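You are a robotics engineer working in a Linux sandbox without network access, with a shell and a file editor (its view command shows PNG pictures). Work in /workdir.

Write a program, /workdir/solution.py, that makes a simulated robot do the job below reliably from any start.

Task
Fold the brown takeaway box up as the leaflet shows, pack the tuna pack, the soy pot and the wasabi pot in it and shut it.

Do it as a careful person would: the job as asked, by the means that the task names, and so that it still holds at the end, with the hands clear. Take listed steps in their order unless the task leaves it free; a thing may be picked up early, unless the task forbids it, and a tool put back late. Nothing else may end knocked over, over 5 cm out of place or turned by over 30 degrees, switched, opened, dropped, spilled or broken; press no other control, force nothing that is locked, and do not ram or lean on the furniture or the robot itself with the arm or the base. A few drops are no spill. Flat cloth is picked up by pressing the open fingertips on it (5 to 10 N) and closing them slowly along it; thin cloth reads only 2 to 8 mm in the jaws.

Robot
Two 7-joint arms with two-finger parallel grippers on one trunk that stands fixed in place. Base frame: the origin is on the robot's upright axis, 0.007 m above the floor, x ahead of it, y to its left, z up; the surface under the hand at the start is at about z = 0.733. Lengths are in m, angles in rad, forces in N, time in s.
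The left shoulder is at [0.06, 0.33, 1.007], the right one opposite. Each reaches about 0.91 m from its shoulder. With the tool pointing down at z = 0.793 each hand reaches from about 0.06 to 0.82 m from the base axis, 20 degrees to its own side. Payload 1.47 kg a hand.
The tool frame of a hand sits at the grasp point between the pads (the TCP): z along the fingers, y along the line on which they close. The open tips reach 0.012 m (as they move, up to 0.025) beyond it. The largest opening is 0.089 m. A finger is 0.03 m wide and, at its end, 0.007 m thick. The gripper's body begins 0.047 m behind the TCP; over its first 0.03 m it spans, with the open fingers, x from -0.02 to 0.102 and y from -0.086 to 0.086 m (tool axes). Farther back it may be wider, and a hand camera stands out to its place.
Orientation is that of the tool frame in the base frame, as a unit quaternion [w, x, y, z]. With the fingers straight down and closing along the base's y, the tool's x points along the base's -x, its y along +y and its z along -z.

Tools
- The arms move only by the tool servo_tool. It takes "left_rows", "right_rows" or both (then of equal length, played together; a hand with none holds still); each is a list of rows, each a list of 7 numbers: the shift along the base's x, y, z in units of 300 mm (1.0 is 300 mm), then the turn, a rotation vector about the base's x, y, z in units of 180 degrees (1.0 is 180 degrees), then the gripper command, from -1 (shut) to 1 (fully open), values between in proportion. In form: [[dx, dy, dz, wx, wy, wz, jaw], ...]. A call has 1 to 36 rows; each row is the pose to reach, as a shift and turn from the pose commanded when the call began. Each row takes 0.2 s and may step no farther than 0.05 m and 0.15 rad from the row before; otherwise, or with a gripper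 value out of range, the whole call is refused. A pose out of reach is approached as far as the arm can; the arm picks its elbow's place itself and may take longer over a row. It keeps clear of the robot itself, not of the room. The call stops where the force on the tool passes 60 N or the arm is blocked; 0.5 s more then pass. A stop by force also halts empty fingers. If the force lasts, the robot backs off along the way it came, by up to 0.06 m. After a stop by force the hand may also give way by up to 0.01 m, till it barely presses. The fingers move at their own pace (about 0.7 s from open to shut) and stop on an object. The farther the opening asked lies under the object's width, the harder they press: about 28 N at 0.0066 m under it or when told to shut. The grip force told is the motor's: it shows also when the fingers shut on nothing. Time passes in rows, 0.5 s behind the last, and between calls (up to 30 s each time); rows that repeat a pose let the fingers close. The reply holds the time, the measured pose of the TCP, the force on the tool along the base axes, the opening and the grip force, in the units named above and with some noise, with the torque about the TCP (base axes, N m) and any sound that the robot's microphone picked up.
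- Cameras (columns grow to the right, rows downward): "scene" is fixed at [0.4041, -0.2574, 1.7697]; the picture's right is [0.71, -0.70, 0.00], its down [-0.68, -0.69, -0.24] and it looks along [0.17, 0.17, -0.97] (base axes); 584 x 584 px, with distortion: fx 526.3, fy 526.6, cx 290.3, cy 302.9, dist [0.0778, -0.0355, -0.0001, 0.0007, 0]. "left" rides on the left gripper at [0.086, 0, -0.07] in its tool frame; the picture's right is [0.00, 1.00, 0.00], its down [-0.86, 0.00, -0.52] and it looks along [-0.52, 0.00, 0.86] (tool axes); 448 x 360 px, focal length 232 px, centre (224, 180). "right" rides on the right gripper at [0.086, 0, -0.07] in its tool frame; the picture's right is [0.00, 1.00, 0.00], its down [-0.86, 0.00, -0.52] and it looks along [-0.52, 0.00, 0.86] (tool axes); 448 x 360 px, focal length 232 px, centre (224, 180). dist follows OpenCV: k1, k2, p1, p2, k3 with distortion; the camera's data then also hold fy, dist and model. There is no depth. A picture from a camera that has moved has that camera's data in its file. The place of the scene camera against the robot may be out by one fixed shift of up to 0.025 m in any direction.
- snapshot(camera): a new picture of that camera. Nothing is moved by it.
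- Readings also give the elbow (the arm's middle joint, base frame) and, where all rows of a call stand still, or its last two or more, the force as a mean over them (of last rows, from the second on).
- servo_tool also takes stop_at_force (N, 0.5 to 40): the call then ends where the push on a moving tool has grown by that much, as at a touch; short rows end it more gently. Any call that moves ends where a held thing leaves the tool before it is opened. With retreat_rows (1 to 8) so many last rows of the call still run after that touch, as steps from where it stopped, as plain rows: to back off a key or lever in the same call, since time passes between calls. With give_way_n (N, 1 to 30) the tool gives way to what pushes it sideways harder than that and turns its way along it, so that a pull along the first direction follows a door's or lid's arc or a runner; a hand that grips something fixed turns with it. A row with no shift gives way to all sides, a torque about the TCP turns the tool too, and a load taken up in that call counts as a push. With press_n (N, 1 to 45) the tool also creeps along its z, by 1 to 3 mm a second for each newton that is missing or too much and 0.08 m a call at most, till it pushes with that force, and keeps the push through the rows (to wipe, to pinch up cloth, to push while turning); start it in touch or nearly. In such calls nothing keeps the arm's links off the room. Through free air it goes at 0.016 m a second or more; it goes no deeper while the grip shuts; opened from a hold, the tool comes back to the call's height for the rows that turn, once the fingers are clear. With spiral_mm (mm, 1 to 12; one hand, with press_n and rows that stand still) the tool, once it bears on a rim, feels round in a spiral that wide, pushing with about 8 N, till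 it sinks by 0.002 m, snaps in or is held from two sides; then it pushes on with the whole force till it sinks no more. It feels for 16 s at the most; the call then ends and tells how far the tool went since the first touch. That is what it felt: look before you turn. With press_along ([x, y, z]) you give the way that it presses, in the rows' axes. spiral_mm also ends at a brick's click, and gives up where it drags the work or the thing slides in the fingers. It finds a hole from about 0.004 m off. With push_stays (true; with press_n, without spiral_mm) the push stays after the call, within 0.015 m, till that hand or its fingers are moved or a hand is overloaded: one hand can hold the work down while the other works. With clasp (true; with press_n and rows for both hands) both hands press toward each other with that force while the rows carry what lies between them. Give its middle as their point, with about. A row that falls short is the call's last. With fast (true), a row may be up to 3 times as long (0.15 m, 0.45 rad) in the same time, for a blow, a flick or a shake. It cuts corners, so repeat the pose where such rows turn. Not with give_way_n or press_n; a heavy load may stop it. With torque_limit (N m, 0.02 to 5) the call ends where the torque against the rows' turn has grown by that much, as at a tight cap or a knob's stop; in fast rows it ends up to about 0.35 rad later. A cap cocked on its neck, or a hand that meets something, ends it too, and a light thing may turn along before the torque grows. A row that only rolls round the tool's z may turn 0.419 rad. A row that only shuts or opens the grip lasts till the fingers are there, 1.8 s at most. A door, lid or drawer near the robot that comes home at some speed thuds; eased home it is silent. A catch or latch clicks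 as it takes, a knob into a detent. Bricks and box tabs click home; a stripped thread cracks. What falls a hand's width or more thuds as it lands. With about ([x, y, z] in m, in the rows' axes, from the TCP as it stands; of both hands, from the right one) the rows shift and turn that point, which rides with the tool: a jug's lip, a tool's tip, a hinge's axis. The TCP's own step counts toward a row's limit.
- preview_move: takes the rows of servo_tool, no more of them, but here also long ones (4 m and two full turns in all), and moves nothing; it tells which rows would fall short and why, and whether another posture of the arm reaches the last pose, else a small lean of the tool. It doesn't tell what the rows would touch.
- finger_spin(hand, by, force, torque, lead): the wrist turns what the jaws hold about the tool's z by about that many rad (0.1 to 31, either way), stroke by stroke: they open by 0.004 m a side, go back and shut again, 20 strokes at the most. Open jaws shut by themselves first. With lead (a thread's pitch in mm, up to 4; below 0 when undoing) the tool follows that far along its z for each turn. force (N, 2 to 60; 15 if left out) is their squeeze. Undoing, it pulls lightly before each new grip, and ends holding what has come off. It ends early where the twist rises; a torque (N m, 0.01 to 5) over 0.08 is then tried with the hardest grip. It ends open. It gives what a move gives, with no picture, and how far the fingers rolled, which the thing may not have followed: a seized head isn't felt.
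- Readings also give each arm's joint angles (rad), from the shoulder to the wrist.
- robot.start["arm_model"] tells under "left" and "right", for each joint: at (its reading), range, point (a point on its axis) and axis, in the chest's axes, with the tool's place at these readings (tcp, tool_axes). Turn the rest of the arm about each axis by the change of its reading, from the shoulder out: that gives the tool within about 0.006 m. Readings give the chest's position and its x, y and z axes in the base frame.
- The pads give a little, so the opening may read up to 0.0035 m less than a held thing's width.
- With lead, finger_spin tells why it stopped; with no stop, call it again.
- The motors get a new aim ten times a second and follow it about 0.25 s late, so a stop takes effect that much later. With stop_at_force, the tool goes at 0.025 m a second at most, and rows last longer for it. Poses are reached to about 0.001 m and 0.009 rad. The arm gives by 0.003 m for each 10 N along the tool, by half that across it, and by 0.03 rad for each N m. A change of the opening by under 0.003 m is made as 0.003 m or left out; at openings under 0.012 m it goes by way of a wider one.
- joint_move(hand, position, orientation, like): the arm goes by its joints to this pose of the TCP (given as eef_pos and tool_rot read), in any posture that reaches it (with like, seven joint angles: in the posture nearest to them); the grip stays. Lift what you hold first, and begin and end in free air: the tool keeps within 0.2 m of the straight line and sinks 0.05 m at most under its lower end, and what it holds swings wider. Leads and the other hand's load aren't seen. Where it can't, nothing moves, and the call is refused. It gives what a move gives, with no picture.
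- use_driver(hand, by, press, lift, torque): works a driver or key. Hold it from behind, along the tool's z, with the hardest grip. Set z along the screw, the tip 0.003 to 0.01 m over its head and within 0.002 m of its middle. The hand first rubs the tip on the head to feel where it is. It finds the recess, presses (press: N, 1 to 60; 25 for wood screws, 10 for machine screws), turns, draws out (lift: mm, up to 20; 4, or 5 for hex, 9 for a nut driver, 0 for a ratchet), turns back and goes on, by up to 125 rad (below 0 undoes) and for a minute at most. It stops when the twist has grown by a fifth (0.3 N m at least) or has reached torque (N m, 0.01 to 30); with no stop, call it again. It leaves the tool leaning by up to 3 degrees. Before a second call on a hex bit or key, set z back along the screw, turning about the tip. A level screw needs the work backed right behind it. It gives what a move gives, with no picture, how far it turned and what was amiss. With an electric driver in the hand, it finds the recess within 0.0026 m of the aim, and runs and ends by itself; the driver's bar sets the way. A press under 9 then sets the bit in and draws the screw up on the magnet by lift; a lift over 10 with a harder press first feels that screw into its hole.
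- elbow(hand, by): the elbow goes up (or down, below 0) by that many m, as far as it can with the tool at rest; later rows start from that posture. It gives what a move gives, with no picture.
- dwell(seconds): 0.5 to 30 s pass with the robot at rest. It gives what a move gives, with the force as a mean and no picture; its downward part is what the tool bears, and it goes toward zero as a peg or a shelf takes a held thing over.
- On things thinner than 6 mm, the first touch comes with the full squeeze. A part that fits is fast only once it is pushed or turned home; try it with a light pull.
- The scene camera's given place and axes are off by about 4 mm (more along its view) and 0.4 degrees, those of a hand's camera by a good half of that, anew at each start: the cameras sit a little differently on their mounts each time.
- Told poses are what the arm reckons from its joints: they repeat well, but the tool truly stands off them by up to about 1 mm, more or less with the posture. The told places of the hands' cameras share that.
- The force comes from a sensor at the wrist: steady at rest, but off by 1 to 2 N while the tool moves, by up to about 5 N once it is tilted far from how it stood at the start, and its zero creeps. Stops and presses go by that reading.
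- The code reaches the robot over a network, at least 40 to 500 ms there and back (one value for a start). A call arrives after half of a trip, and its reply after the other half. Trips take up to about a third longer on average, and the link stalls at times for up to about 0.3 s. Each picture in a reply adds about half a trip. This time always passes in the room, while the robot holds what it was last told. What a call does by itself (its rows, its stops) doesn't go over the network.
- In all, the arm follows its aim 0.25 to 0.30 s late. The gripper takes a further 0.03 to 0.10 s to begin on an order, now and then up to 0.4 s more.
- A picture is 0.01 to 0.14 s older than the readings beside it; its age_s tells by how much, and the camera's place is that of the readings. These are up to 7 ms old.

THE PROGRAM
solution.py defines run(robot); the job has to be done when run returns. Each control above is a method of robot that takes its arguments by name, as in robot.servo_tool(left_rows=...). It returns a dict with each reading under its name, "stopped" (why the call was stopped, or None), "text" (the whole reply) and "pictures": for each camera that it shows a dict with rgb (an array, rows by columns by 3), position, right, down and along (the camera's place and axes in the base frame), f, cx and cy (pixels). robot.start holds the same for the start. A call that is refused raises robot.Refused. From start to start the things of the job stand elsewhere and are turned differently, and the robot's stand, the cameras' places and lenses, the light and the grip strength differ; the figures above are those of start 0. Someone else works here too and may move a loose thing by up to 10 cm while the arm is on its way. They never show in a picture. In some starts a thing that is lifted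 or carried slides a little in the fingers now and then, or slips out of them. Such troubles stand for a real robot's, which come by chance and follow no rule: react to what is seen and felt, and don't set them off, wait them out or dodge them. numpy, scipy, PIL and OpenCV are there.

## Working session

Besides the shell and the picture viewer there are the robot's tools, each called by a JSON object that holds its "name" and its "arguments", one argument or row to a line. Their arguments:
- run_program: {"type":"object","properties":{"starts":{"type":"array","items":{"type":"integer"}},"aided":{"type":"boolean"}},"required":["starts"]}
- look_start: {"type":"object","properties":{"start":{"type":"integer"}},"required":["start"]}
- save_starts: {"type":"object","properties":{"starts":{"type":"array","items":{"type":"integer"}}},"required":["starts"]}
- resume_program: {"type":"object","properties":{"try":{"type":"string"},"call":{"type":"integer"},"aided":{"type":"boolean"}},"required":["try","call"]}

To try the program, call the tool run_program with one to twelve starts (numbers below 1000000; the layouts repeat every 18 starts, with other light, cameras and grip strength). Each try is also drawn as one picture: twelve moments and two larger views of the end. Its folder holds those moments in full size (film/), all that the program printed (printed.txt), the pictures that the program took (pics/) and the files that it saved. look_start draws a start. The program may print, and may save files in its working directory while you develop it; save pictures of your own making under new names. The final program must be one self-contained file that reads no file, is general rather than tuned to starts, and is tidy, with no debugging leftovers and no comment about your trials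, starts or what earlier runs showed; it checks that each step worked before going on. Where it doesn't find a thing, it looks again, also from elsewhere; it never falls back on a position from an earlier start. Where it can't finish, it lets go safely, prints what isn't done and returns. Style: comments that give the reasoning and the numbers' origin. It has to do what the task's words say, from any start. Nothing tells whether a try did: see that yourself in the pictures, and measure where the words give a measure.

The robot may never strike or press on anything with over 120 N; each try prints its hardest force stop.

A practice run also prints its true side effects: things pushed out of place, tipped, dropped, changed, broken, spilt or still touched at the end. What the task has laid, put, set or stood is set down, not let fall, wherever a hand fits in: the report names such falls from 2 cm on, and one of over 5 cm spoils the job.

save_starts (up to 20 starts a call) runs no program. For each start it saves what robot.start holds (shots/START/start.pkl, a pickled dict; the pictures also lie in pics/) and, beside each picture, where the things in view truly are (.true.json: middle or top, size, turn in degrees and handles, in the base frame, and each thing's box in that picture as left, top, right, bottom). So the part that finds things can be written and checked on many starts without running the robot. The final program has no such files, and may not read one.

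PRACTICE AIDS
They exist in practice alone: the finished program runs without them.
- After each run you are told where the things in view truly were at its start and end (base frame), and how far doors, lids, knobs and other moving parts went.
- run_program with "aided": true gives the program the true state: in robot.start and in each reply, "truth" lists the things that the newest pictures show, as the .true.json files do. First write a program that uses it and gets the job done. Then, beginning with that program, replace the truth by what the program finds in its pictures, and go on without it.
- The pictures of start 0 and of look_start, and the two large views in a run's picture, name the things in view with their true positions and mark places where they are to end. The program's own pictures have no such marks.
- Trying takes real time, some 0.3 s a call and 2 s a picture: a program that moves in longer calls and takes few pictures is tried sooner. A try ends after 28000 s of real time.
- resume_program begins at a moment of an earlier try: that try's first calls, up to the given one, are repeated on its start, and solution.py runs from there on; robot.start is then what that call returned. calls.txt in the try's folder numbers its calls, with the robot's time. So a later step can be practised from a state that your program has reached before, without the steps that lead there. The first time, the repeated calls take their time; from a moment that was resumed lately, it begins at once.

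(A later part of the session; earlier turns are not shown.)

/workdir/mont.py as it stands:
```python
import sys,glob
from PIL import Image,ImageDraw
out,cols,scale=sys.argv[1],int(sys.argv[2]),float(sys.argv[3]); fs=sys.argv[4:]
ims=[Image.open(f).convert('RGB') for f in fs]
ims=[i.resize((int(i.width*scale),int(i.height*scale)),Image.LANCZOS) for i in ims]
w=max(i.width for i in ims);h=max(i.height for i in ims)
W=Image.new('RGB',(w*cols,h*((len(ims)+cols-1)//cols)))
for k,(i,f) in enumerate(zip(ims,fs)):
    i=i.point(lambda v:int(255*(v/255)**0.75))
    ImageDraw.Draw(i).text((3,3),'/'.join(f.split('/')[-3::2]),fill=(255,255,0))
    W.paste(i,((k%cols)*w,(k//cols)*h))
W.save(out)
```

```bash
cd /workdir && cat dev/steps.py && cat dev/e7.py dev/e10.py dev/e11.py && cat L L2
```

```text
def tilted(toward,deg,cam): return frame(-Z*cosd(deg)-np.asarray(toward,float)*sind(deg),cam)
RL45=tilted(Y,45,-Y); RR=frame(-Z,-Y); RH=tilted(-Y,20,-Y)
OTHER={'left':'right','right':'left'}
def ready(B):
    B.jm('right',[0.45,-0.33,1.0],frame(-Z,-Y)); B.jm('left',[0.42,0.1,1.0],frame(-Z,X-Y))
def J(B): say({h:B.last[h+'_joint angles'] for h in HANDS})
ZERO={'left':np.zeros(3),'right':np.zeros(3)}
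def touch(B,h,x,y,R,w,off=(0,0,0),z=0.012):
    B.go(h,*B.W([x,y,z],R,w,off),hold=2); ZERO[h]=B.F(h); p=B.p[h]
    B.go(h,p-(z+0.01)*Z,step=0.0015,stop_at_force=2)
    return z+B.p[h][2]-p[2]
def lean(B,want,n=2):
    for i in range(n):
        B.go2({h:[(B.p[h]+(f+B.F(h)-ZERO[h])/1700,)] for h,f in want.items()},step=0.005,hold=2)
def hold(B,h,x,y,R,w=0.03,f=20):
    touch(B,h,x,y,R,w,z=0.022); lean(B,{h:-f*Z})
def turn(pose,H,axis,deg,roll=1.,K=None):
    K=pose[0] if K is None else K
    return (H+rot(axis,deg)@(K-H)+rot(axis,deg*roll)@(pose[0]-K),rot(axis,deg*roll)@pose[1],pose[2])
def peel(B,h,H,n,r,cam,push=11,top=56,wait=3,tag='',steps=5):
    H=np.array([*H,0.]); nw=B.Rb@n; o=OTHER[h]
    R=tilted(n,3.5,cam); w=0.08; off=(0,np.sign(R[:,1]@n)*w/2,0)
    E=H+n*(r+0.005)
    B.go(h,*B.W(E+0.07*Z,R,w,off))
    dz=touch(B,h,*E[:2],R,w,off,z=0.006)
    B.go(h,B.p[h]-0.007*nw-0.0005*Z,step=0.004,hold=1); keep=B.cur(o)
    lean(B,{h:-push*nw-2*Z,o:push*nw*0.6-22*Z},2); B.show('both',tag+' push')
    q=r-(B.pos(h)-B.p[h])@nw; C=B.p[h]-q*nw; out=[]
    def e(a): return cosd(a)*nw+sind(a)*Z
    lead=[(B.p[h]+z*Z,) for z in (0.002,0.005,0.01)]
    for a in np.linspace(0,top,steps+1)[1:]:
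        B.path(h,lead+[(C+q*e(b),) for b in (a-top/steps/2,a)],step=0.015); lead=[]; F=B.F(h)-ZERO[h]
        out.append('%.0f:%.1f/%.1f'%(a,-F@e(a+90),F@e(a)))
        if F@e(a)<1: break
        q-=(push-F@e(a))/1700
    say(tag,*out); B.show('both',tag+' top')
    B.go(h,C+q*e(a),hold=wait*5); B.show(h,tag+' held')
    B.path(h,[(C+q*e(b),) for b in np.linspace(a,a*0.4,4)],step=0.03)
    B.go2({h:[(B.p[h]+0.025*nw,)],o:[keep]},step=0.008,hold=1); B.show(h,tag+' free')
def bend(B,h,H,n,r,cam,peak,wait=4,tag='',tilt=15):
    H=np.array([*H,0.]); R=tilted(n,tilt,cam); off=(0,-np.sign(R[:,1]@n)*0.007,0); z0=0.014*sind(tilt)+0.0007
    def P(s,z): return B.W(H+n*s+Z*z,R,0.,off)
    def O(a):
        q=np.interp(a,[40,90],[r-0.0075,r-0.013])
        return P(q*cosd(a)+0.0015*sind(a),max(z0,0.0015+q*sind(a)-0.0015*cosd(a)))
    B.path(h,[P(r+0.015,r+0.015),P(r+0.012,z0+0.003)])
    B.path(h,[P(r+0.01,z0),O(0)],step=0.005); B.show('both',tag+' in')
    B.path(h,[O(a) for a in (10,20,30,40,50)],step=0.005); B.show(h,tag+' 50')
    B.path(h,[O(a) for a in np.linspace(60,peak,10)],step=0.008,hold=2)
    for i in range(2): B.go(h,B.p[h]+np.clip(O(peak)[0]-B.pos(h),-0.006,0.006),step=0.003,hold=int(wait*2.5)); B.show(h,tag+' peak')
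    B.path(h,[O(a) for a in np.linspace(peak,60,5)]+[P(0.025,r+0.02)],step=0.015); B.show(h,tag+' rest')
def ear(B,h,sx,sy,R,peak=140,tag='',a0=-45):
    hx,hy=np.abs(R[:2,:2])@[0.015,0.007]; q=0.042
    def P(u,v,z=0.03): return B.W([sx*(0.091+u),sy*(0.088+v),z],R)
    def O(a): return P(-q*sind(a)+hx*np.clip(2*cosd(a),-1,1),q*cosd(a)+(hy+0.0015)*np.clip(2*sind(a),0,1))
    B.path(h,[shift(O(a0),0.05*Z),O(a0)])
    B.path(h,[O(a) for a in np.linspace(a0,peak,16)],step=0.01,hold=20); B.show(h,tag+' peak')
    B.path(h,[O(a) for a in np.linspace(peak,70,5)]+[shift(O(70),0.05*Z)],step=0.02); B.show(h,tag+' rest')
def up(B,h,d=0.04): B.go(h,B.pos(h)+d*Z)
def sides(B):
    RS=rot(Z,30)@RL45
    B.go2({'left':[B.W([-0.108,0,0.15],RS,0.0)],'right':[B.W([0.13,-0.03,0.15],RR,0.05)]})
    hold(B,'left',-0.108,0,RS,w=0.)
    peel(B,'right',(-0.0865,0.),X,0.2245,-Y,tag='cross',top=44,steps=3,push=12,wait=2)
    B.go('left',B.pos('left')+0.03*Z,step=0.01); B.go('right',B.p['right']-0.12*Y+0.03*Z); B.locate()
    B.path('left',[B.W([-0.1,0,0.06],RS),B.W([0.04,0,0.04],RL45,0.03)])
    B.go('right',*B.W([-0.15,-0.12,0.1],RR))
    hold(B,'left',0.04,0,RL45); B.locate()
    bend(B,'right',(-0.0865,-0.02),-X,0.0515,-Y,156,tag='near side')
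    B.go2({'left':[(B.pos('left')+0.03*Z,),B.W([0.04,0.03,0.09],RL45,0.05)],'right':[B.W([-0.12,-0.12,0.09],RR),B.W([0.11,-0.12,0.09],RR)]}); B.locate()
    RP=rot(Y,-15)@tilted(Y,30,-Y)
    B.path('left',[B.W([-0.105,0.055,0.08],RP,0.05)])
    hold(B,'right',0.108,-0.04,tilted(-Y,20,-Y),w=0.); B.locate()
    B.path('left',[B.W([-0.093,0.03,0.025],RP,0.04)]); B.go('left',w=0.,hold=4); B.show('left','pinch')
    H=B.c+B.Rb@[0.0865,0,0.0015]; g=B.cur('left'); K=B.c+B.Rb@[-0.0865,0,0.0015]
    B.path('left',[turn(g,H,B.Rb@Y,a,0.4,K) for a in np.linspace(0,50,10)],hold=10); B.show('both','swing')
    B.path('left',[turn(g,H,B.Rb@Y,a,0.4,K) for a in np.linspace(50,25,4)]);
    B.go2({'left':[turn(g,H,B.Rb@Y,a,0.4,K) for a in np.linspace(25,0,5)],'right':[(B.pos('right')+z*Z,) for z in np.linspace(0,0.03,5)]}); B.show('both','down')
    B.go('left',w=0.04,hold=3); B.locate()
    B.go2({'left':[B.W([-0.105,0.055,0.08],RP,0.04),B.W([-0.04,0,0.07],RL45,0.03)],'right':[B.W([0.14,-0.02,0.07],RR)]})
    hold(B,'left',-0.04,0,RL45); B.locate()
    bend(B,'right',(0.0865,-0.02),X,0.0515,-Y,156,tag='far side')
    up(B,'left',0.03); B.locate()
def ears(B):
    hold(B,'left',0,0.04,RL45,w=0.06)
    for s in (1,-1): B.locate(); ear(B,'right',s,-1,tilted(-Y,10,-Y),tag='back ear')
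    RE=tilted(Y,10,X)
    up(B,'left'); B.go('left',*B.W([0,0.13,0.1],RL45,0.06))
    B.go2({'left':[B.W([0.05,0.15,0.1],RE)],'right':[B.W([0,-0.04,0.09],RH,0.06)]})
    hold(B,'right',0,-0.04,RH,w=0.06)
    for s in (1,-1): B.locate(); ear(B,'left',s,1,RE,tag='front ear')
def front_set(B):
    up(B,'right'); B.locate()
    B.go2({'left':[B.W([-0.02,0.128,0.1],RL45),B.W([-0.02,0.128,0.04],RL45)],'right':[B.W([0,-0.07,0.09],RH,0.05),B.W([-0.09,-0.07,0.09],RH,0.05)]})
    hold(B,'left',-0.02,0.135,RL45,w=0.); B.locate()
    B.go('right',*B.W([-0.0865,-0.05,0.025],RH,0.05)); B.go('right',w=0.,hold=4); B.show('right','pinch')
    H=B.c+B.Rb@[0,0.0915,0.0015]; g=B.cur('right')
    B.path('right',[turn(g,H,-B.Rb@X,a) for a in np.linspace(0,38,8)],hold=10); B.show('both','swing'); B.snap('scene')
    B.path('right',[turn(g,H,-B.Rb@X,a) for a in np.linspace(38,15,4)]);
    B.go2({'right':[turn(g,H,-B.Rb@X,a) for a in np.linspace(15,0,5)],'left':[(B.pos('left')+z*Z,) for z in np.linspace(0,0.04,5)]}); B.show('both','down')
    B.go('right',w=0.05,hold=3); B.locate()
    B.path('right',[B.W([-0.09,-0.07,0.09],RH,0.05),B.W([0,-0.04,0.09],RH,0.06)])
    hold(B,'right',0,-0.04,RH,w=0.06); B.locate(); B.show('right','front set')
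def nudge(B,h,sx,y,R):
    hx=np.abs(R[0,:2])@[0.015,0.007]
    def P(u,z=0.03): return B.W([sx*(0.088+hx+u),y,z],R)
    B.path(h,[P(0.025,0.08),P(0.025)]); B.go(h,*P(-0.002),step=0.008,hold=15); B.show(h,'nudge'); B.path(h,[P(0.01),P(0.01,0.08)],step=0.02); B.show(h,'nudged')
def front_up(B):
    R=tilted(Y,15,X); off=(0,-np.sign(R[:,1]@Y)*0.007,0)
    def P(s,z): return B.W([0,0.0915+s,z],R,0.,off)
    def O(a):
        q=np.interp(a,[20,60],[0.1,0.092]); return P(q*cosd(a)+0.0015*sind(a),max(0.005,0.0015+q*sind(a)-0.0015*cosd(a)))
    B.path('left',[P(0.12,0.1),P(0.12,0.008)])
    B.path('left',[O(a) for a in np.linspace(0,90,10)],step=0.008); B.show('left','fw')
    for a in (35,65):
        B.path('left',[P(-0.044*sind(b)+0.0015*cosd(b),0.0535+0.04*cosd(b)) for b in (a-12,a)],step=0.005); B.show('left','top %d'%a)
    for u,z in ((0.03,0.064),(0.022,0.058),(0.021,0.053),(0.021,0.049),(0.021,0.045)):
        B.go('left',*P(-u,z),step=0.005); B.show('left','flat %s'%z)
    B.go('left',hold=20); B.show('left','flat')
    B.path('left',[P(-0.025,0.07),P(0,0.09),P(0.07,0.09)],step=0.015); B.show('left','rest')
def roll(B):
    def P(s,z,t,w):
        R=tilted(Y,t,X); return B.W([0.0,0.093+s,z],R,w,(0,np.sign(R[:,1]@Y)*w/2,0))
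    B.path('left',[P(0.1,0.07,52,0.055),P(0.085,0.04,52,0.055)])
    B.path('left',[P(*q) for q in [(0.03,0.04,52,0.055),(0.002,0.04,52,0.055),(0.001,0.04,25,0.05),(0.001,0.038,0,0.045),(0.001,0.025,0,0.037),(0.001,0.013,0,0.028)]],step=0.008,turn=0.1); B.show('left','roll')
    for q in [(0,0.013,0,0.02),(0,0.013,0,0.014),(-0.0049,0.012,0,0.)]:
        B.go('left',*P(*q),hold=2); B.show('left','roll %s'%(q,))
    B.go('left',*P(0.01,0.014,0,0.03),hold=2); B.show('left','open'); up(B,'left',0.08); B.show('left','done')
def seat(B):
    R=tilted(Y,0,X)
    B.go('left',*B.W([0,0.088,0.08],R)); touch(B,'left',0,0.087,R,0.,z=0.062); lean(B,{'left':-28*Z}); B.show('left','seat'); up(B,'left',0.03); B.show('left','seated')
def lidpose(B,x,s,e,w,lean_=0.):
    d=-Y*cosd(e)+Z*sind(e)
    return B.W(np.array([x,-0.0915,0.0015])+s*d,frame(-d*cosd(lean_)-X*sind(lean_),X),w)
def lid_sets(B):
    R=tilted(Y,0,X)
    B.path('left',[B.W([0,0.088,0.08],R,0.04),B.W([0,0.088,0.014],R,0.04)]); B.go('left',*B.W([0,0.088,0.014],R,0.),hold=4)
    up(B,'right',0.03); B.go('right',B.p['right']+0.06*Z); B.locate()
    for sx in (1,-1): ear(B,'right',sx,-1,tilted(-Y,10,-Y),peak=150,tag='back ear',a0=55)
    B.go('right',B.p['right']+0.1*Z)
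    ax=B.Rb@X; Hf=B.c+B.Rb@[0,0.093,0]; Hb=B.c+B.Rb@[0,-0.0915,0.0015]; g=B.cur('left'); T=35
    def tip_(p,t): return turn(p,Hf,-ax,t)
    def LP(x,s,w,l=0.): return tip_(lidpose(B,x,s,-2,w,l),T)
    B.go('right',*LP(0.11,0.31,0.07))
    B.path('left',[tip_(g,t) for t in np.linspace(0,T,6)]); B.snap('right'); B.show('left','tipped')
    d=-LP(0,0,0)[1][:,2]; Hb=turn((Hb,np.eye(3),0),Hf,-ax,T)[0]
    for sx in (1,-1):
        l=0 if sx>0 else -20
        B.path('right',[LP(sx*0.11,0.29,0.07,l),LP(sx*0.108,0.186,0.07,l)],step=0.03); p=LP(sx*0.108,0.186,0.,l); B.go('right',*p,hold=5); B.show('right','wing pinch')
        H=Hb+sx*0.082*ax
        B.path('right',[turn(p,H,sx*d,a) for a in np.linspace(0,60 if sx>0 else 95,8)],hold=10); B.show('both','wing twist')
        B.path('right',[turn(p,H,sx*d,a) for a in np.linspace(*((60,30) if sx>0 else (95,52)),4)]); B.go('right',w=0.03,hold=2); B.go('right',B.p['right']+0.105*d); B.show('right','wing free')
    B.path('right',[LP(0,0.29,0.07),LP(0,0.235,0.07)],step=0.03); B.go('right',*LP(0,0.235,0.),hold=5); B.show('right','flap pinch')
    def F(e,a,w=0.): return turn(lidpose(B,0,0.235,e,w),B.c+B.Rb@([0,-0.0915,0.0015]+0.224*(-Y*cosd(e)+Z*sind(e))),-ax,a)
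    ts=np.linspace(T,0,8)
    B.go2({'left':[tip_(g,t) for t in ts],'right':[tip_(F(T-t,-4),t) for t in ts]},step=0.02); B.show('both','down')
    B.path('right',[F(e,-4) for e in np.linspace(T,93,8)],step=0.03,hold=20); B.snap('scene'); B.show('both','back up'); J(B)
    B.path('right',[F(e,0) for e in np.linspace(93,25,8)],step=0.03)
    B.path('right',[F(25,a) for a in np.linspace(0,60,6)],step=0.025,hold=10); B.show('both','flap twist')
    B.path('right',[F(25,a) for a in np.linspace(60,30,3)])
    B.go('right',w=0.05,hold=2); B.go('right',B.p['right']-0.06*B.R['right'][:,2]); B.show('right','free')
    B.go('left',w=0.04,hold=3); up(B,'left',0.1); B.show('both','let go')
def lid_bends(B,pw=163,pf=163):
    B.locate(); B.go('right',*B.W([0.1,-0.36,0.2],RR))
    B.path('left',[B.W([0,-0.05,0.14],RL45,0.),B.W([-0.02,-0.19,0.11],RL45,0.)])
    hold(B,'left',-0.02,-0.19,RL45,w=0.); B.show('left','lid held')
    bend(B,'right',(0.082,-0.255),X,0.042,-Y,pw,tag='wing')
    B.go('right',*B.W([0.1,-0.38,0.09],RR))
    bend(B,'right',(0.,-0.3155),-Y,0.0425,X,pf,tag='flap')
    B.go('right',B.p['right']+0.15*Z-0.05*Y); up(B,'left',0.15); B.snap('scene'); B.show('left','lid done')
def tuck(B,th,k,s=0.14):
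    d=np.array([0,-cosd(th),sind(th)]); m=np.array([0,-sind(th),-cosd(th)]); w=0.068; phi=27*k
    O=np.array([0,-0.0915,0.0527])
    y=X*cosd(phi)+m*sind(phi); z=Y*sind(30)-Z*cosd(30); z=unit(z-y*(z@y)); x=np.cross(y,z)
    R=frame(z,-Y)
    up_=[y*w/2+x*e for e in (-0.014,0.014)]; lo=[-y*w/2+x*e for e in (-0.014,0.014)]
    P=O+s*d+m*(0.0015-min(c@m for c in up_))+X*(np.interp(k,[0,1],[-0.112,-0.079])-max(c[0] for c in lo))
    return B.W(P,R,w)
def shut(B):
    B.locate(); R=tilted(Y,35,X); off=(0,np.sign(R[:,1]@Y)*0.007,0)
    B.path('left',[B.W([0,0.088,0.14],R)]); touch(B,'left',0,0.088,R,0.,off,z=0.065); lean(B,{'left':-25*Z}); B.locate()
    RT=tilted(-Y,30,-Y)
    def P(y,z): return B.W([-0.078,y,z],RT,0.068,(-0.014,0,0))
    def O(e): return P(-0.0915-0.208*cosd(e)-0.0015,0.0015+0.208*sind(e))
    B.path('right',[P(-0.36,0.2),P(-0.34,0.06)]+[O(e) for e in np.linspace(15,90,10)],step=0.025); B.show('both','up')
    for th in (100,110,120,130,140,150,157):
        B.go('right',*tuck(B,th,np.interp(th,[100,130],[0,1]),np.interp(th,[90,130],[0.15,0.13])),step=0.012); B.snap('scene'); B.show('right','tuck %d'%th)
    J(B)
    B.path('left',[B.W([0,0.09,0.06],R,0.,off),B.W([0,0.2,0.1],R,0.)]) if False else None
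    B.go('right',B.p['right']-0.01*X+0.002*Z,step=0.005); B.go('right',B.p['right']+0.06*Z-0.02*Y,step=0.02); B.snap('scene'); B.show('right','let go')
    B.go2({'left':[B.W([0,0.09,0.06],R,0.,off),B.W([0,0.2,0.1],R,0.)],'right':[B.cur('right'),B.W([0,0.02,0.17],RH,0.)]}); B.show('right','left away')
    def Q(a,r=0.14): return B.W([0,-0.0915+r*sind(a),0.0527+r*cosd(a)+0.0015],RH,0.,(0.014*np.sign(a-70),0,0))
    for a in (60,75,85,90):
        B.go('right',*Q(a),step=0.01); B.snap('left'); B.show('right','lid %d'%a)
    ZERO['right']=np.zeros(3); B.go('right',B.p['right']-0.008*Z,step=0.003,hold=20); B.show('right','pressed')
    B.go('right',B.pos('right')+0.15*Z,step=0.015,hold=5); B.snap('left'); B.show('right','off')
    for i in range(3): B.r.dwell(seconds=20); B.snap('right'); B.show('right','later')
def run(robot):
    B=Bot(robot); B.locate(); ready(B)
    sides(B); ears(B); front_set(B); J(B); B.snap('left'); B.show('right')
def run(robot):
    B=Bot(robot); B.locate()
    lean(B,{'right':-20*Z})
    B.go('left',*B.W([0.05,0.15,0.1],tilted(Y,10,X)))
    nudge(B,'left',1,0.06,tilted(Y,10,X))
    front_up(B); B.locate(); roll(B); B.snap('left'); B.snap('scene')
def run(robot):
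    B=Bot(robot); B.locate()
    seat(B); lid_sets(B); B.snap('scene'); lid_bends(B); shut(B)
#!/bin/bash
n=$(ls runs | tail -1 | cut -c1-3); for d in runs/${n}_*; do echo $d; grep -v -e 'held thing' -e '^jm' $d/log.txt | grep -e "${1:-.}" | cut -c1-${2:-220}; done
#!/bin/bash
./L "${1:-.}" 300 | sed -E 's/ ([lr][bf]e|[lr]s|fw|iw|wt)[=~][0-9]+//g' | cut -c1-${2:-200}
```

```bash
cd /workdir && ./L2 . 200 | tail -50; ls runs/041_start1; tail -40 runs/041_start1/calls.txt | cut -c1-150
```

```text
10/28 wing pinch r err [ 0.1 -0.6  0.2] F [-0.6  1.3 -0.2] w 0.0027 24.6 llw~30 [0.522, -0.109, 0.798] 178.0 34
11/29 wing twist l err [-0.3  0.4 -0.3] F [0.9 0.7 2. ] w 0.0097 28.1
11/29 wing twist r err [ 0.1 -1.5 -0.4] F [-0.7  0.   0.1] w 0.0032 24.6 llw~30 l=-2 rlw=94 [0.522, -0.109, 0.798] 178.0 34
12/32 wing free r err [-0.1 -1.  -0.2] F [-0.3  0.8  0.1] w 0.03 0.1 llw~30 l=-2 rlw=51 [0.522, -0.109, 0.798] 178.0 34
13/34 flap pinch r err [-0.1 -1.   0.4] F [-0.2  0.4  0.4] w 0.0027 25.0 llw=30 l=-2 rlw=51 [0.522, -0.109, 0.798] 178.0 34
14/35 down l err [0.8 1.2 0.3] F [0.  2.1 0. ] w 0.0097 28.0
14/35 down r err [ 0.2 -0.8  0.6] F [ 0.1 -0.7  0.4] w 0.0027 24.9 llw=30 l=13 lf=-6 rlw=51 [0.522, -0.126, 0.747] 178.0 0
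15/37 back up l err [-0.7  0.6 -0.2] F [-1.4  0.5  0.1] w 0.0097 28.1
15/37 back up r err [ 0.7 -0.   2. ] F [ 1.4 -0.9  3.7] w 0.0032 24.4 bw=84 llw=30 l=12 lf=-6 rlw=51 [0.521, -0.126, 0.746] 178.0 0
{'left': [1.147, 0.731, -0.576, 1.679, 0.483, 0.878, 0.337], 'right': [-0.279, -0.014, 0.534, 1.939, 0.014, 1.206, 0.286]}
16/39 flap twist l err [-0.5  0.9  0.1] F [-0.5  1.9  0.5] w 0.0097 28.2
16/39 flap twist r err [ 0.7 -0.7  0.9] F [ 0.1 -1.2  0.8] w 0.0032 24.8 bw~84 llw=30 lf=60 rlw=51 [0.521, -0.126, 0.746] 178.0 0
17/42 free r err [-0.1 -1.1  0.4] F [-0.2  0.3  0.1] w 0.0496 0.1 bw~84 llw~30 lf=31 rlw=51 [0.521, -0.127, 0.746] 178.0 0
18/44 let go l err [-1.1  0.1 -0.4] F [0.2 0.3 0.2] w 0.0403 0.0
18/44 let go r err [-0.  -1.   0.2] F [-0.1  0.5  0.1] w 0.0496 0.0 bw~84 llw=30 l=-2 lf=31 rlw=51 [0.521, -0.126, 0.746] 178.0 0
19/51 lid held l err [ 2.2 -2.9 15. ] F [-0.5  2.3 18.4] w 0.0 22.1 bw=25 llw=30 lf=31 rlw=51 [0.521, -0.135, 0.785] 178.0 25
20/53 wing in l err [ 2.2 -2.9 15. ] F [-0.4  2.2 18.4] w 0.0 21.8
20/53 wing in r err [ 2.5 -0.7  3.9] F [4.6 0.1 1.3] w 0.0 21.2 bw=25 llw=36 lf=31 rlw=51 [0.521, -0.135, 0.785] 178.0 25
21/54 wing 50 r err [ 0.5 -0.6 -0.4] F [ 3.2 -0.7 -2.8] w 0.0 20.7 bw=25 llw=63 lf=31 rlw=51 [0.521, -0.135, 0.785] 178.0 25
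22/56 wing peak r err [ 1.1 -1.6  4.6] F [ 0.8 -0.6  5.4] w 0.0 22.2 bw=25 llw=163 lf=31 rlw=51 [0.521, -0.136, 0.785] 178.0 25
23/57 wing peak r err [ 0.5 -2.4  4. ] F [ 0.3 -1.7  5. ] w 0.0 21.9 bw=25 llw=164 lf=31 rlw=51 [0.521, -0.136, 0.785] 178.0 25
24/58 wing rest r err [-0.7 -0.4  0.7] F [ 0.1 -0.1 -0.2] w 0.0 21.1 bw=25 llw=96 lf=31 rlw=51 [0.521, -0.136, 0.785] 178.0 25
25/61 flap in l err [ 2.2 -3.1 15. ] F [-1.1  1.9 18.6] w 0.0 22.1
25/61 flap in r err [ 0.1 -2.4  1.4] F [ 0.1 -2.4  0.4] w 0.0 22.0 bw=25 llw=96 lf=37 rlw=51 [0.521, -0.136, 0.785] 178.0 25
26/62 flap 50 r err [ 0.1 -1.1  0.3] F [ 0.  -1.8 -2. ] w 0.0 20.6 bw=25 llw=96 lf=64 rlw=51 [0.521, -0.136, 0.785] 178.0 25
27/64 flap peak r err [1.2 0.  2.4] F [ 0.9 -0.7  2.9] w 0.0 21.5 bw=25 llw=96 lf=163 rlw=51 [0.521, -0.136, 0.785] 178.0 25
28/65 flap peak r err [0.4 0.4 2. ] F [ 0.7 -0.4  2.6] w 0.0 22.1 bw=25 llw=96 lf=164 rlw=51 [0.521, -0.136, 0.785] 178.0 25
29/66 flap rest r err [-0.4 -0.6  1.6] F [-0.3  0.2 -0.3] w 0.0 21.3 bw=25 llw=96 lf=96 rlw=51 [0.521, -0.136, 0.785] 178.0 25
30/69 lid done l err [-0.3  0.3 -1.6] F [0.6 0.1 2.7] w 0.0 21.0 bw=29 llw=96 lf=96 rlw=51 [0.522, -0.126, 0.746] 178.0 0
31/76 up l err [ 4.2 -3.  15.8] F [-0.2 -0.2 22.7] w 0.0 21.3
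31/76 up r err [ 0.1 -0.2  1. ] F [ 0.  -0.2 -0.3] w 0.0676 0.4 bw=85 llw=96 l=7 lf=96 rlw=51 [0.522, -0.126, 0.746] 178.0 0
32/78 tuck 100 r err [ 0.4 -0.3  1. ] F [ 0.  -0.2  0.5] w 0.0676 0.6 bw=90 llw=96 l=10 lf=96 rlw=51 [0.522, -0.126, 0.746] 178.0 0
33/80 tuck 110 r err [ 0.3 -0.9  0.8] F [-0.7 -0.4  0.2] w 0.0676 0.0 bw=90 llw=96 l=21 lf=96 rlw=51 [0.522, -0.126, 0.746] 178.0 0
34/82 tuck 120 r err [ 0.1 -0.8  1.1] F [-0.4 -0.1  0.3] w 0.0676 0.1 bw=90 llw=96 l=31 lf=96 rlw=51 [0.522, -0.126, 0.746] 178.0 0
35/84 tuck 130 r err [-2.9 -2.2  2.5] F [-10.5  -3.2   7.6] w 0.0699 6.1 bw=91 llw=96 l=43 lf=96 rlw=61 [0.524, -0.125, 0.746] 178.0 0
36/86 tuck 140 r err [-3.4 -3.3  4. ] F [-11.6  -5.4   9.8] w 0.072 12.0 bw=91 llw=96 l=47 lf=96 rlw=50 [0.535, -0.12, 0.748] -179.0 1
37/89 tuck 150 r err [-0.9 -1.  -0.8] F [-1.7 -1.5  1.5] w 0.0695 1.3 bw=91 llw=96 l=64 lf=96 rlw=20 [0.537, -0.119, 0.746] -179.0 0
38/91 tuck 157 r err [-1.2 -0.4  0.9] F [-6.1 -2.6  5.5] w 0.0699 3.1 bw=91 llw=96 l=64 lf=96 rlw=20 [0.537, -0.119, 0.746] -179.0 0
{'left': [0.735, 0.494, -0.239, 1.941, 1.122, 0.717, -0.382], 'right': [-0.026, 0.042, 0.627, 2.463, 2.096, 0.108, -0.01]}
39/95 let go r err [-0.1 -0.2 -0.6] F [-0.7  0.7 -0.2] w 0.068 0.4 bw=84 llw=96 l=52 lf=96 rlw=39 [0.537, -0.119, 0.746] -179.0 0
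40/96 left away r err [ 0.2 -0.1 -0.2] F [-0.2 -0.1  0.2] w 0.0 22.5 bw=79 llw=95 l=51 lf=96 rlw=42 [0.579, -0.1, 0.746] 172.0 0
41/98 lid 60 r err [-0.1  0.3 -0.5] F [-0.2  0.   1.2] w 0.0 22.5 bw=86 llw=95 l=57 lf=96 rlw=38 [0.579, -0.1, 0.746] 172.0 0
42/100 lid 75 r err [-0.4  0.  -0.5] F [-0.2 -0.5  1.1] w 0.0 22.4 bw~88 llw=95 l=66 lf=96 rlw=21 [0.577, -0.07, 0.746] 166.0 0
43/102 lid 85 r err [1.3 0.1 0.9] F [1.  0.2 3.2] w 0.0 22.0 bw~88 llw=95 l=81 lf=96 rlw=2 [0.577, -0.07, 0.746] 166.0 0
44/104 lid 90 r err [1.2 0.8 2. ] F [0.  1.4 4.3] w 0.0 22.1 bw~88 llw=95 l=89 lf=96 rlw=-15 [0.577, -0.07, 0.746] 166.0 0
45/105 pressed r err [1.2 0.9 7.5] F [-4.5 -1.2 16.8] w 0.0 21.7 bw~88 llw=95 l=89 lf=96 rlw=-18 [0.577, -0.07, 0.746] 166.0 0
46/107 off r err [ 0.4 -0.1 -0.6] F [-0.3  0.3  0.1] w 0.0 23.0 bw=52 llw=95 l=54 lf=96 rlw=-3 [0.577, -0.07, 0.746] 166.0 0
47/108 later r err [ 0.4 -0.1 -0.6] F [-0.3  0.3  0.1] w 0.0 23.0 bw=52 llw=95 l=54 lf=96 rlw=-3 [0.577, -0.07, 0.746] 166.0 0
48/109 later r err [ 0.4 -0.1 -0.6] F [-0.3  0.3  0.1] w 0.0 23.0 bw=52 llw=95 l=54 lf=96 rlw=-3 [0.577, -0.07, 0.746] 166.0 0
49/110 later r err [ 0.4 -0.1 -0.6] F [-0.3  0.3  0.1] w 0.0 23.0 bw=52 llw=95 l=54 lf=96 rlw=-3 [0.577, -0.07, 0.746] 166.0 0
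calls.txt
film
film.png
hist.pkl
log.txt
pics
printed.txt
solution.py
216 518.5 s servo_tool
217 526.5 s servo_tool
218 527.9 s servo_tool
219 529.3 s servo_tool
220 529.6 s snapshot
221 531.1 s servo_tool
222 531.4 s snapshot
223 532.9 s servo_tool
224 533.2 s snapshot
225 535.0 s servo_tool
226 535.3 s snapshot
227 537.4 s servo_tool
228 537.7 s snapshot
229 540.0 s servo_tool
230 541.0 s servo_tool
231 541.3 s snapshot
232 543.3 s servo_tool
233 543.5 s snapshot
234 545.5 s servo_tool
235 546.5 s servo_tool
236 548.2 s servo_tool
237 548.4 s snapshot
238 550.6 s servo_tool
239 552.6 s servo_tool
240 552.9 s snapshot
241 554.8 s servo_tool
242 555.1 s snapshot
243 556.6 s servo_tool
244 556.9 s snapshot
245 558.3 s servo_tool
246 558.5 s snapshot
247 564.0 s servo_tool
248 568.1 s servo_tool
249 568.3 s snapshot
250 589.2 s dwell
251 589.5 s snapshot
252 610.4 s dwell
253 610.6 s snapshot
254 631.5 s dwell
255 631.8 s snapshot
```

View /workdir/v/leaf.png

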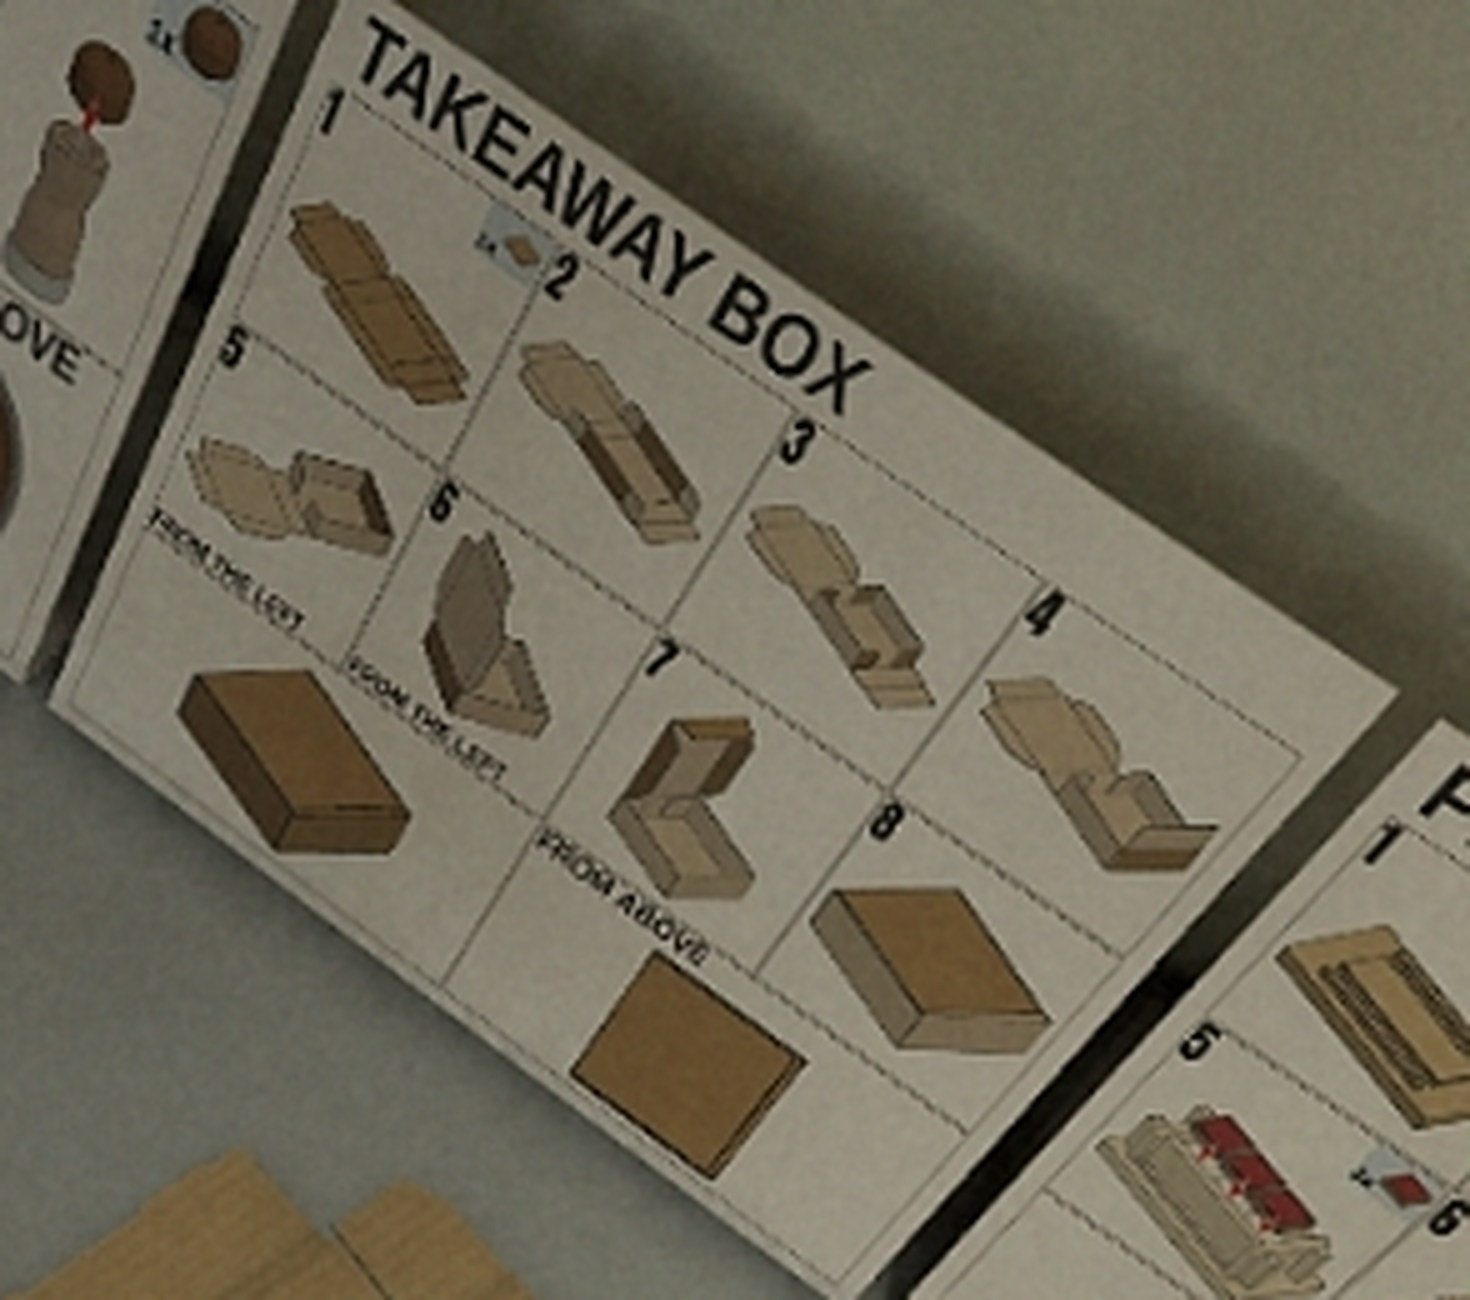

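View /workdir/v/rect.png

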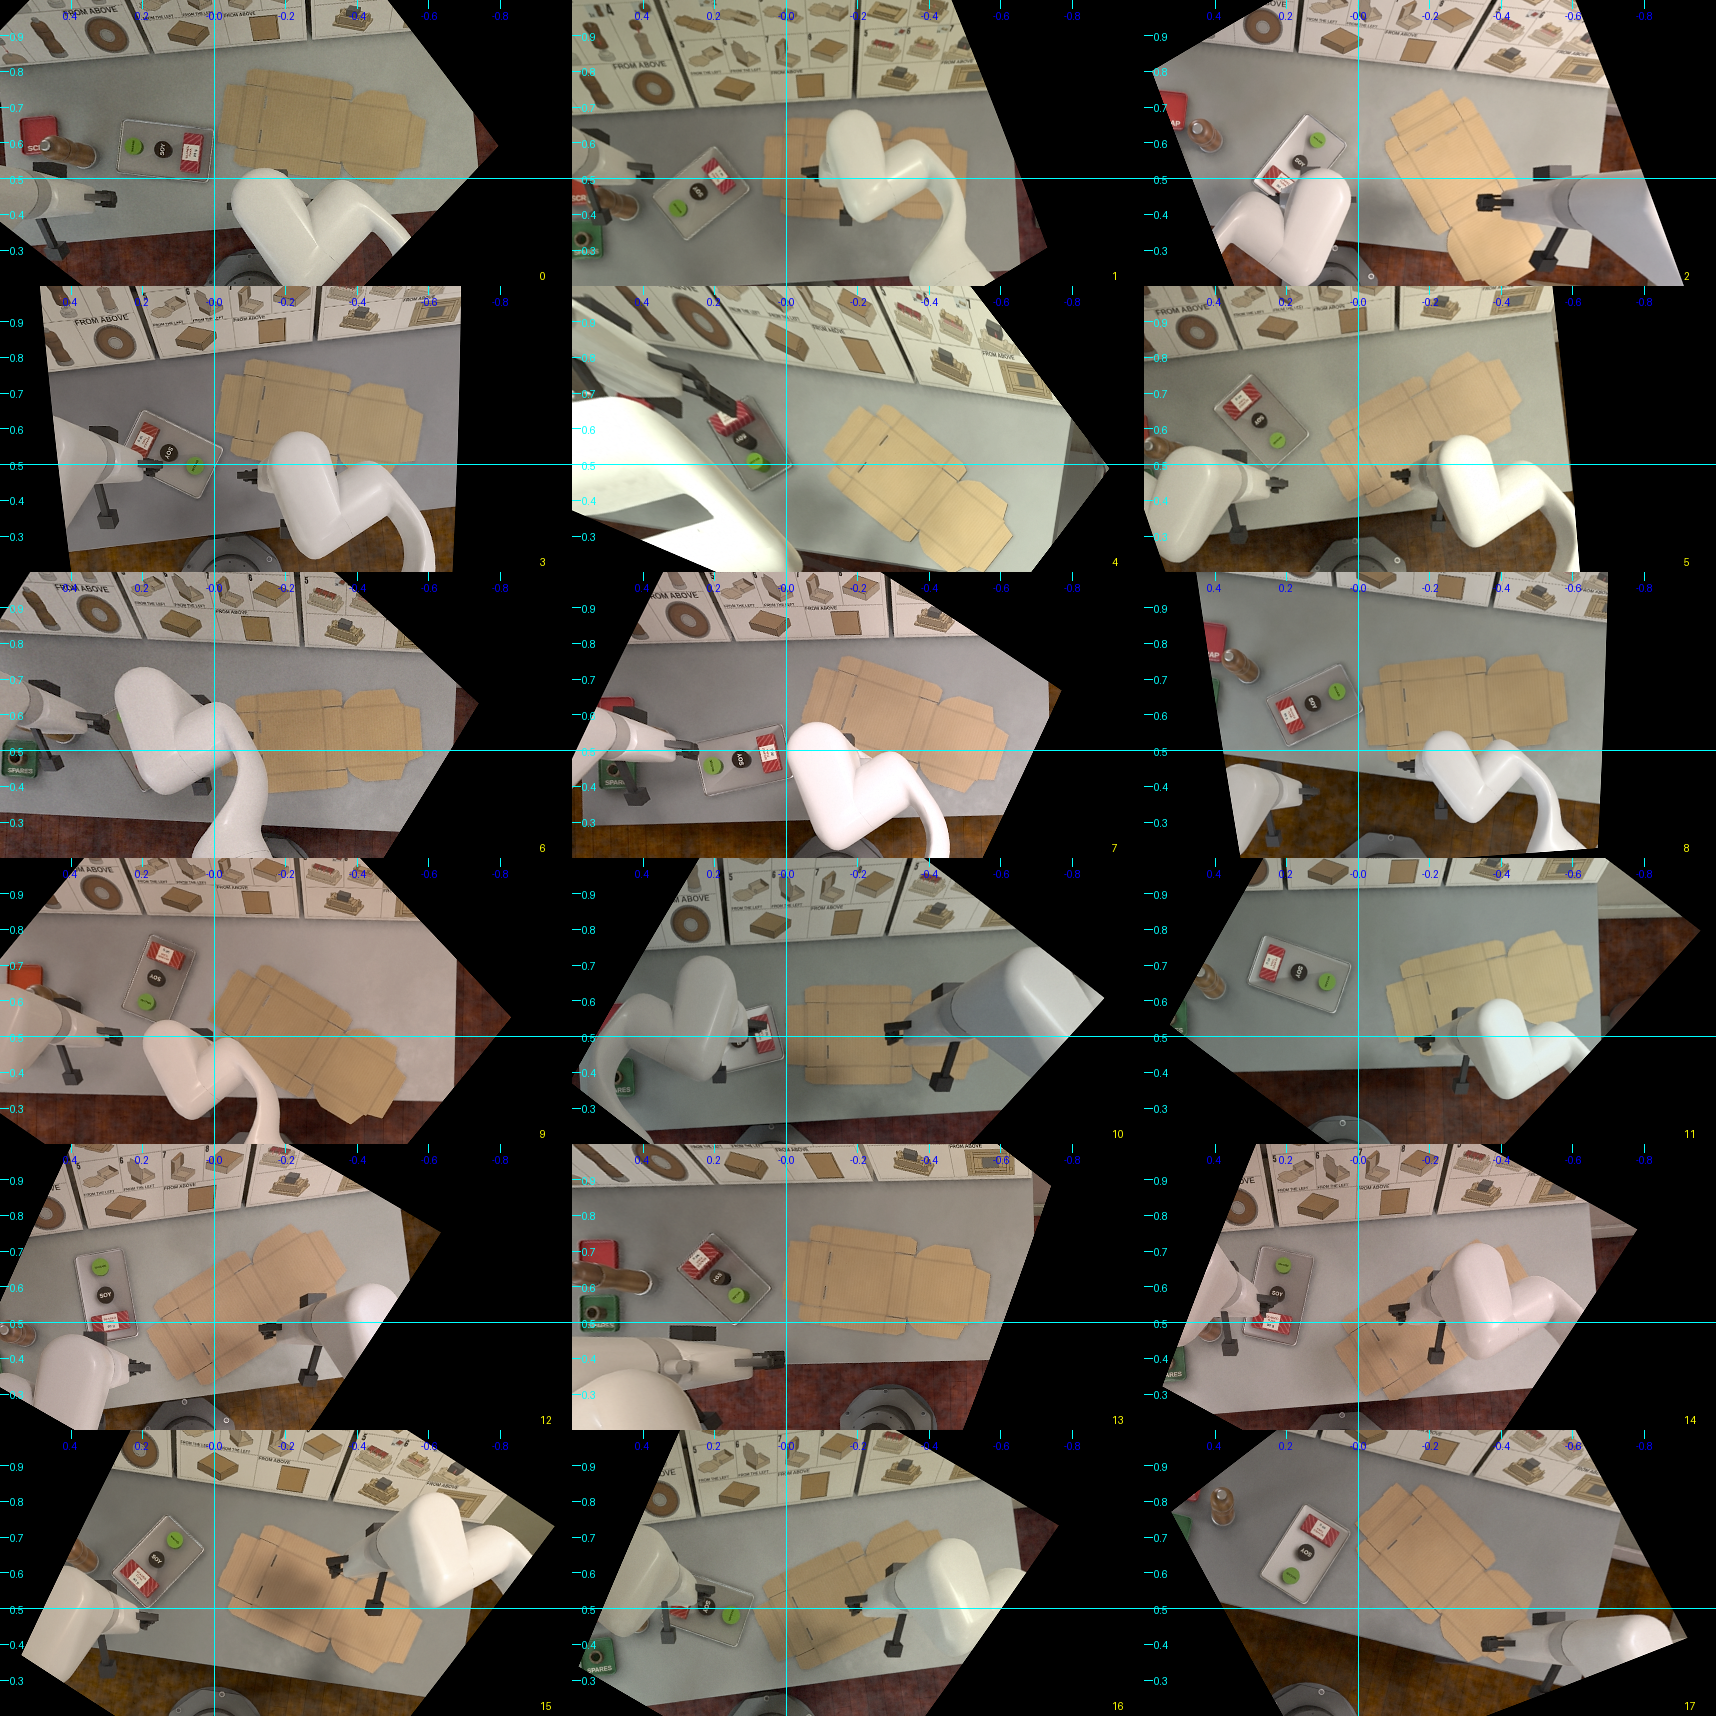

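```bash
cd /workdir && ls runs/041_start1/pics | tail -50 | tr '\n' ' '; sed -n 205,216p runs/041_start1/calls.txt; cat runs/040_start1/log.txt | sed -E 's/ ([lr][bf]e|[lr]s|fw|iw|wt)[=~][0-9]+//g' | cut -c1-200 | tail -30
```

```text
183_left.json 183_left.png 205_right.json 205_right.png 224_scene.json 224_scene.png 232_scene.json 232_scene.png 258_scene.json 258_scene.png 267_scene.json 267_scene.png 269_scene.json 269_scene.png 271_scene.json 271_scene.png 273_scene.json 273_scene.png 275_scene.json 275_scene.png 278_scene.json 278_scene.png 280_scene.json 280_scene.png 284_scene.json 284_scene.png 287_left.json 287_left.png 289_left.json 289_left.png 291_left.json 291_left.png 293_left.json 293_left.png 296_left.json 296_left.png 299_right.json 299_right.png 301_right.json 301_right.png 304_right.json 304_right.png 205 492.4 s servo_tool
206 495.4 s servo_tool
207 498.4 s servo_tool
208 500.8 s servo_tool
209 503.2 s servo_tool
210 505.9 s servo_tool
211 506.1 s snapshot
212 510.5 s servo_tool
213 512.1 s servo_tool
214 515.0 s servo_tool
215 516.9 s servo_tool
216 518.5 s servo_tool
0/6 up l err [ 3.3 -2.6 11.2] F [ 0.3 -0.1 16.6] w 0.0 22.4
0/6 up r err [-0.8  0.3  0.1] F [-0.5 -0.1 -0.3] w 0.0 22.0 bw=85 llw=96 l=7 lf=100 rlw=96 [0.521, -0.127, 0.746] 178.0 0
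1/8 66 l err [ 3.3 -2.5 11.2] F [-0.2  0.4 17. ] w 0.0 23.0
1/8 66 r err [-0.4 -0.2  0.1] F [-0.2 -0.3  0.5] w 0.0 22.9 bw=90 llw=96 l=65 lf=100 rlw=96 [0.521, -0.127, 0.746] 178.0 0
2/9 left away r err [-0.1 -0.5  0.2] F [-0.3 -0.3  0.4] w 0.0 22.4 bw=90 llw=96 l=65 lf=100 rlw=96 [0.521, -0.126, 0.746] 178.0 0
3/11 lid 75 r err [0.  0.3 0.2] F [-0.3  0.   0.6] w 0.0 22.4 bw=90 llw=96 l=74 lf=100 rlw=96 [0.521, -0.126, 0.746] 178.0 0
4/13 lid 80 r err [ 0.1 -0.3 -0.1] F [0.1 0.  0.5] w 0.0 22.7 bw=90 llw=96 l=79 lf=100 rlw=96 [0.521, -0.126, 0.746] 178.0 0
5/15 lid 85 r err [-0.3 -0.2  0.1] F [0.2 0.1 0.5] w 0.0 22.4 bw=90 llw=96 l=84 lf=100 rlw=96 [0.521, -0.126, 0.746] 178.0 0
6/17 lid 88 r err [ 0.2 -0.7  0.1] F [-0.2  0.1  0.7] w 0.0 23.5 bw=90 llw=96 l=87 lf=100 rlw=96 [0.521, -0.126, 0.746] 178.0 0
7/19 lid 90 r err [ 0.3 -0.5  0.1] F [-0.1  0.3  0.4] w 0.0 22.8 bw=90 llw=96 l=89 lf=100 rlw=96 [0.521, -0.126, 0.746] 178.0 0
8/22 pressed r err [ 2.4  1.3 10.9] F [-5.5 -2.  17.9] w 0.0 22.4 bw=91 llw=96 l=92 lf=102 rlw=96 [0.521, -0.126, 0.746] 178.0 0
9/24 off r err [-0.1  0.1  0.2] F [-0.2  0.2 -0.1] w 0.0 22.6 bw=82 llw=96 l=60 lf=100 rlw=96 [0.521, -0.126, 0.746] 178.0 0
```

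```bash
cd /workdir && P=runs/041_start1/pics; python3 mont.py v/m.png 3 1.0 $P/258_scene.png $P/267_scene.png $P/271_scene.png $P/273_scene.png $P/287_left.png $P/293_left.png; python3 - <<'E'
import json
d=json.load(open('/workdir/shots/1/pics/000_scene.true.json'))
print(type(d))
for t in (d if isinstance(d,list) else d.get('things',d)):
    print(t)
E
```

```text
<class 'dict'>
{'name': 'brown takeaway box', 'centre': [0.523, -0.13, 0.746], 'size': [0.173, 0.183, 0.003], 'yaw': 177.0, 'tilt': 0, 'foot_top_z': [0.744, 0.747], 'box': [307, 280, 371, 372]}
{'name': 'tuna pack', 'centre': [0.501, 0.191, 0.758], 'size': [0.095, 0.046, 0.02], 'yaw': 39.0, 'tilt': 0, 'foot_top_z': [0.748, 0.768], 'box': [222, 249, 247, 293]}
{'name': 'brown takeaway box inside', 'top': [0.523, -0.132, 0.747], 'size': [0.146, 0.146], 'yaw': 177.0}
{'name': 'soy pot', 'centre': [0.457, 0.244, 0.759], 'size': [0.048, 0.048, 0.021], 'yaw': 39.0, 'tilt': 0, 'foot_top_z': [0.748, 0.769], 'box': [193, 264, 214, 286]}
{'name': 'wasabi pot', 'centre': [0.412, 0.3, 0.759], 'size': [0.048, 0.048, 0.021], 'yaw': 39.0, 'tilt': 0, 'foot_top_z': [0.748, 0.769], 'box': [161, 269, 183, 291]}
{'name': 'grinder nut', 'centre': [0.415, 0.442, 0.911], 'size': [0.025, 0.024, 0.016], 'yaw': -87.0, 'tilt': 0, 'foot_top_z': [0.902, 0.919], 'box': [85, 215, 101, 227]}
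{'name': 'grinder head', 'centre': [0.415, 0.442, 0.88], 'size': [0.061, 0.061, 0.044], 'yaw': -87.0, 'tilt': 0, 'foot_top_z': [0.858, 0.902], 'box': [82, 211, 117, 243]}
{'name': 'brown takeaway box right side', 'centre': [0.411, -0.125, 0.746], 'moves': 'turns', 'axis': [0.05, 1.0, 0.0], 'pivot': [0.437, -0.126, 0.746], 'now': 0.0, 'shut_open': [90.0, 0.0], 'box': [296, 344, 355, 402]}
{'name': 'grinder barrel', 'centre': [0.415, 0.442, 0.816], 'size': [0.063, 0.063, 0.099], 'yaw': -87.0, 'tilt': 0, 'foot_top_z': [0.766, 0.866], 'box': [99, 221, 133, 261]}
{'name': 'brown takeaway box right back ear', 'centre': [0.406, -0.241, 0.746], 'handles': [[0.409, -0.263, 0.746]], 'moves': 'turns', 'axis': [-1.0, 0.05, 0.0], 'pivot': [0.407, -0.213, 0.746], 'now': 0.1, 'shut_open': [90.0, 0.0], 'box': [374, 413, 397, 420]}
{'name': 'brown takeaway box back wall', 'centre': [0.518, -0.247, 0.746], 'moves': 'turns', 'axis': [-1.0, 0.05, 0.0], 'pivot': [0.519, -0.222, 0.746], 'now': 0.0, 'shut_open': [90.0, 0.0], 'box': [427, 331, 440, 345]}
{'name': 'brown takeaway box right front ear', 'centre': [0.417, -0.007, 0.746], 'handles': [[0.423, 0.015, 0.746]], 'moves': 'turns', 'axis': [1.0, -0.05, 0.0], 'pivot': [0.415, -0.037, 0.746], 'now': -0.0, 'shut_open': [90.0, 0.0], 'box': [276, 331, 307, 363]}
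{'name': 'order tray', 'centre': [0.457, 0.244, 0.748], 'size': [0.161, 0.23, 0.008], 'yaw': 39.0, 'tilt': 0, 'foot_top_z': [0.744, 0.752], 'box': [151, 237, 259, 318]}
{'name': 'brown takeaway box front wall', 'centre': [0.529, -0.013, 0.746], 'moves': 'turns', 'axis': [1.0, -0.05, 0.0], 'pivot': [0.528, -0.039, 0.746], 'now': 0.1, 'shut_open': [90.0, 0.0], 'box': [287, 268, 348, 344]}
{'name': 'grinder foot', 'centre': [0.415, 0.442, 0.828], 'size': [0.069, 0.069, 0.168], 'yaw': -87.0, 'tilt': 0, 'foot_top_z': [0.744, 0.912], 'box': [105, 236, 137, 265]}
{'name': 'brown takeaway box wall top', 'centre': [0.531, 0.016, 0.746], 'moves': 'turns', 'axis': [1.0, -0.05, 0.0], 'pivot': [0.53, 0.012, 0.746], 'now': 0.0, 'shut_open': [90.0, 0.0], 'box': [286, 269, 328, 330]}
```

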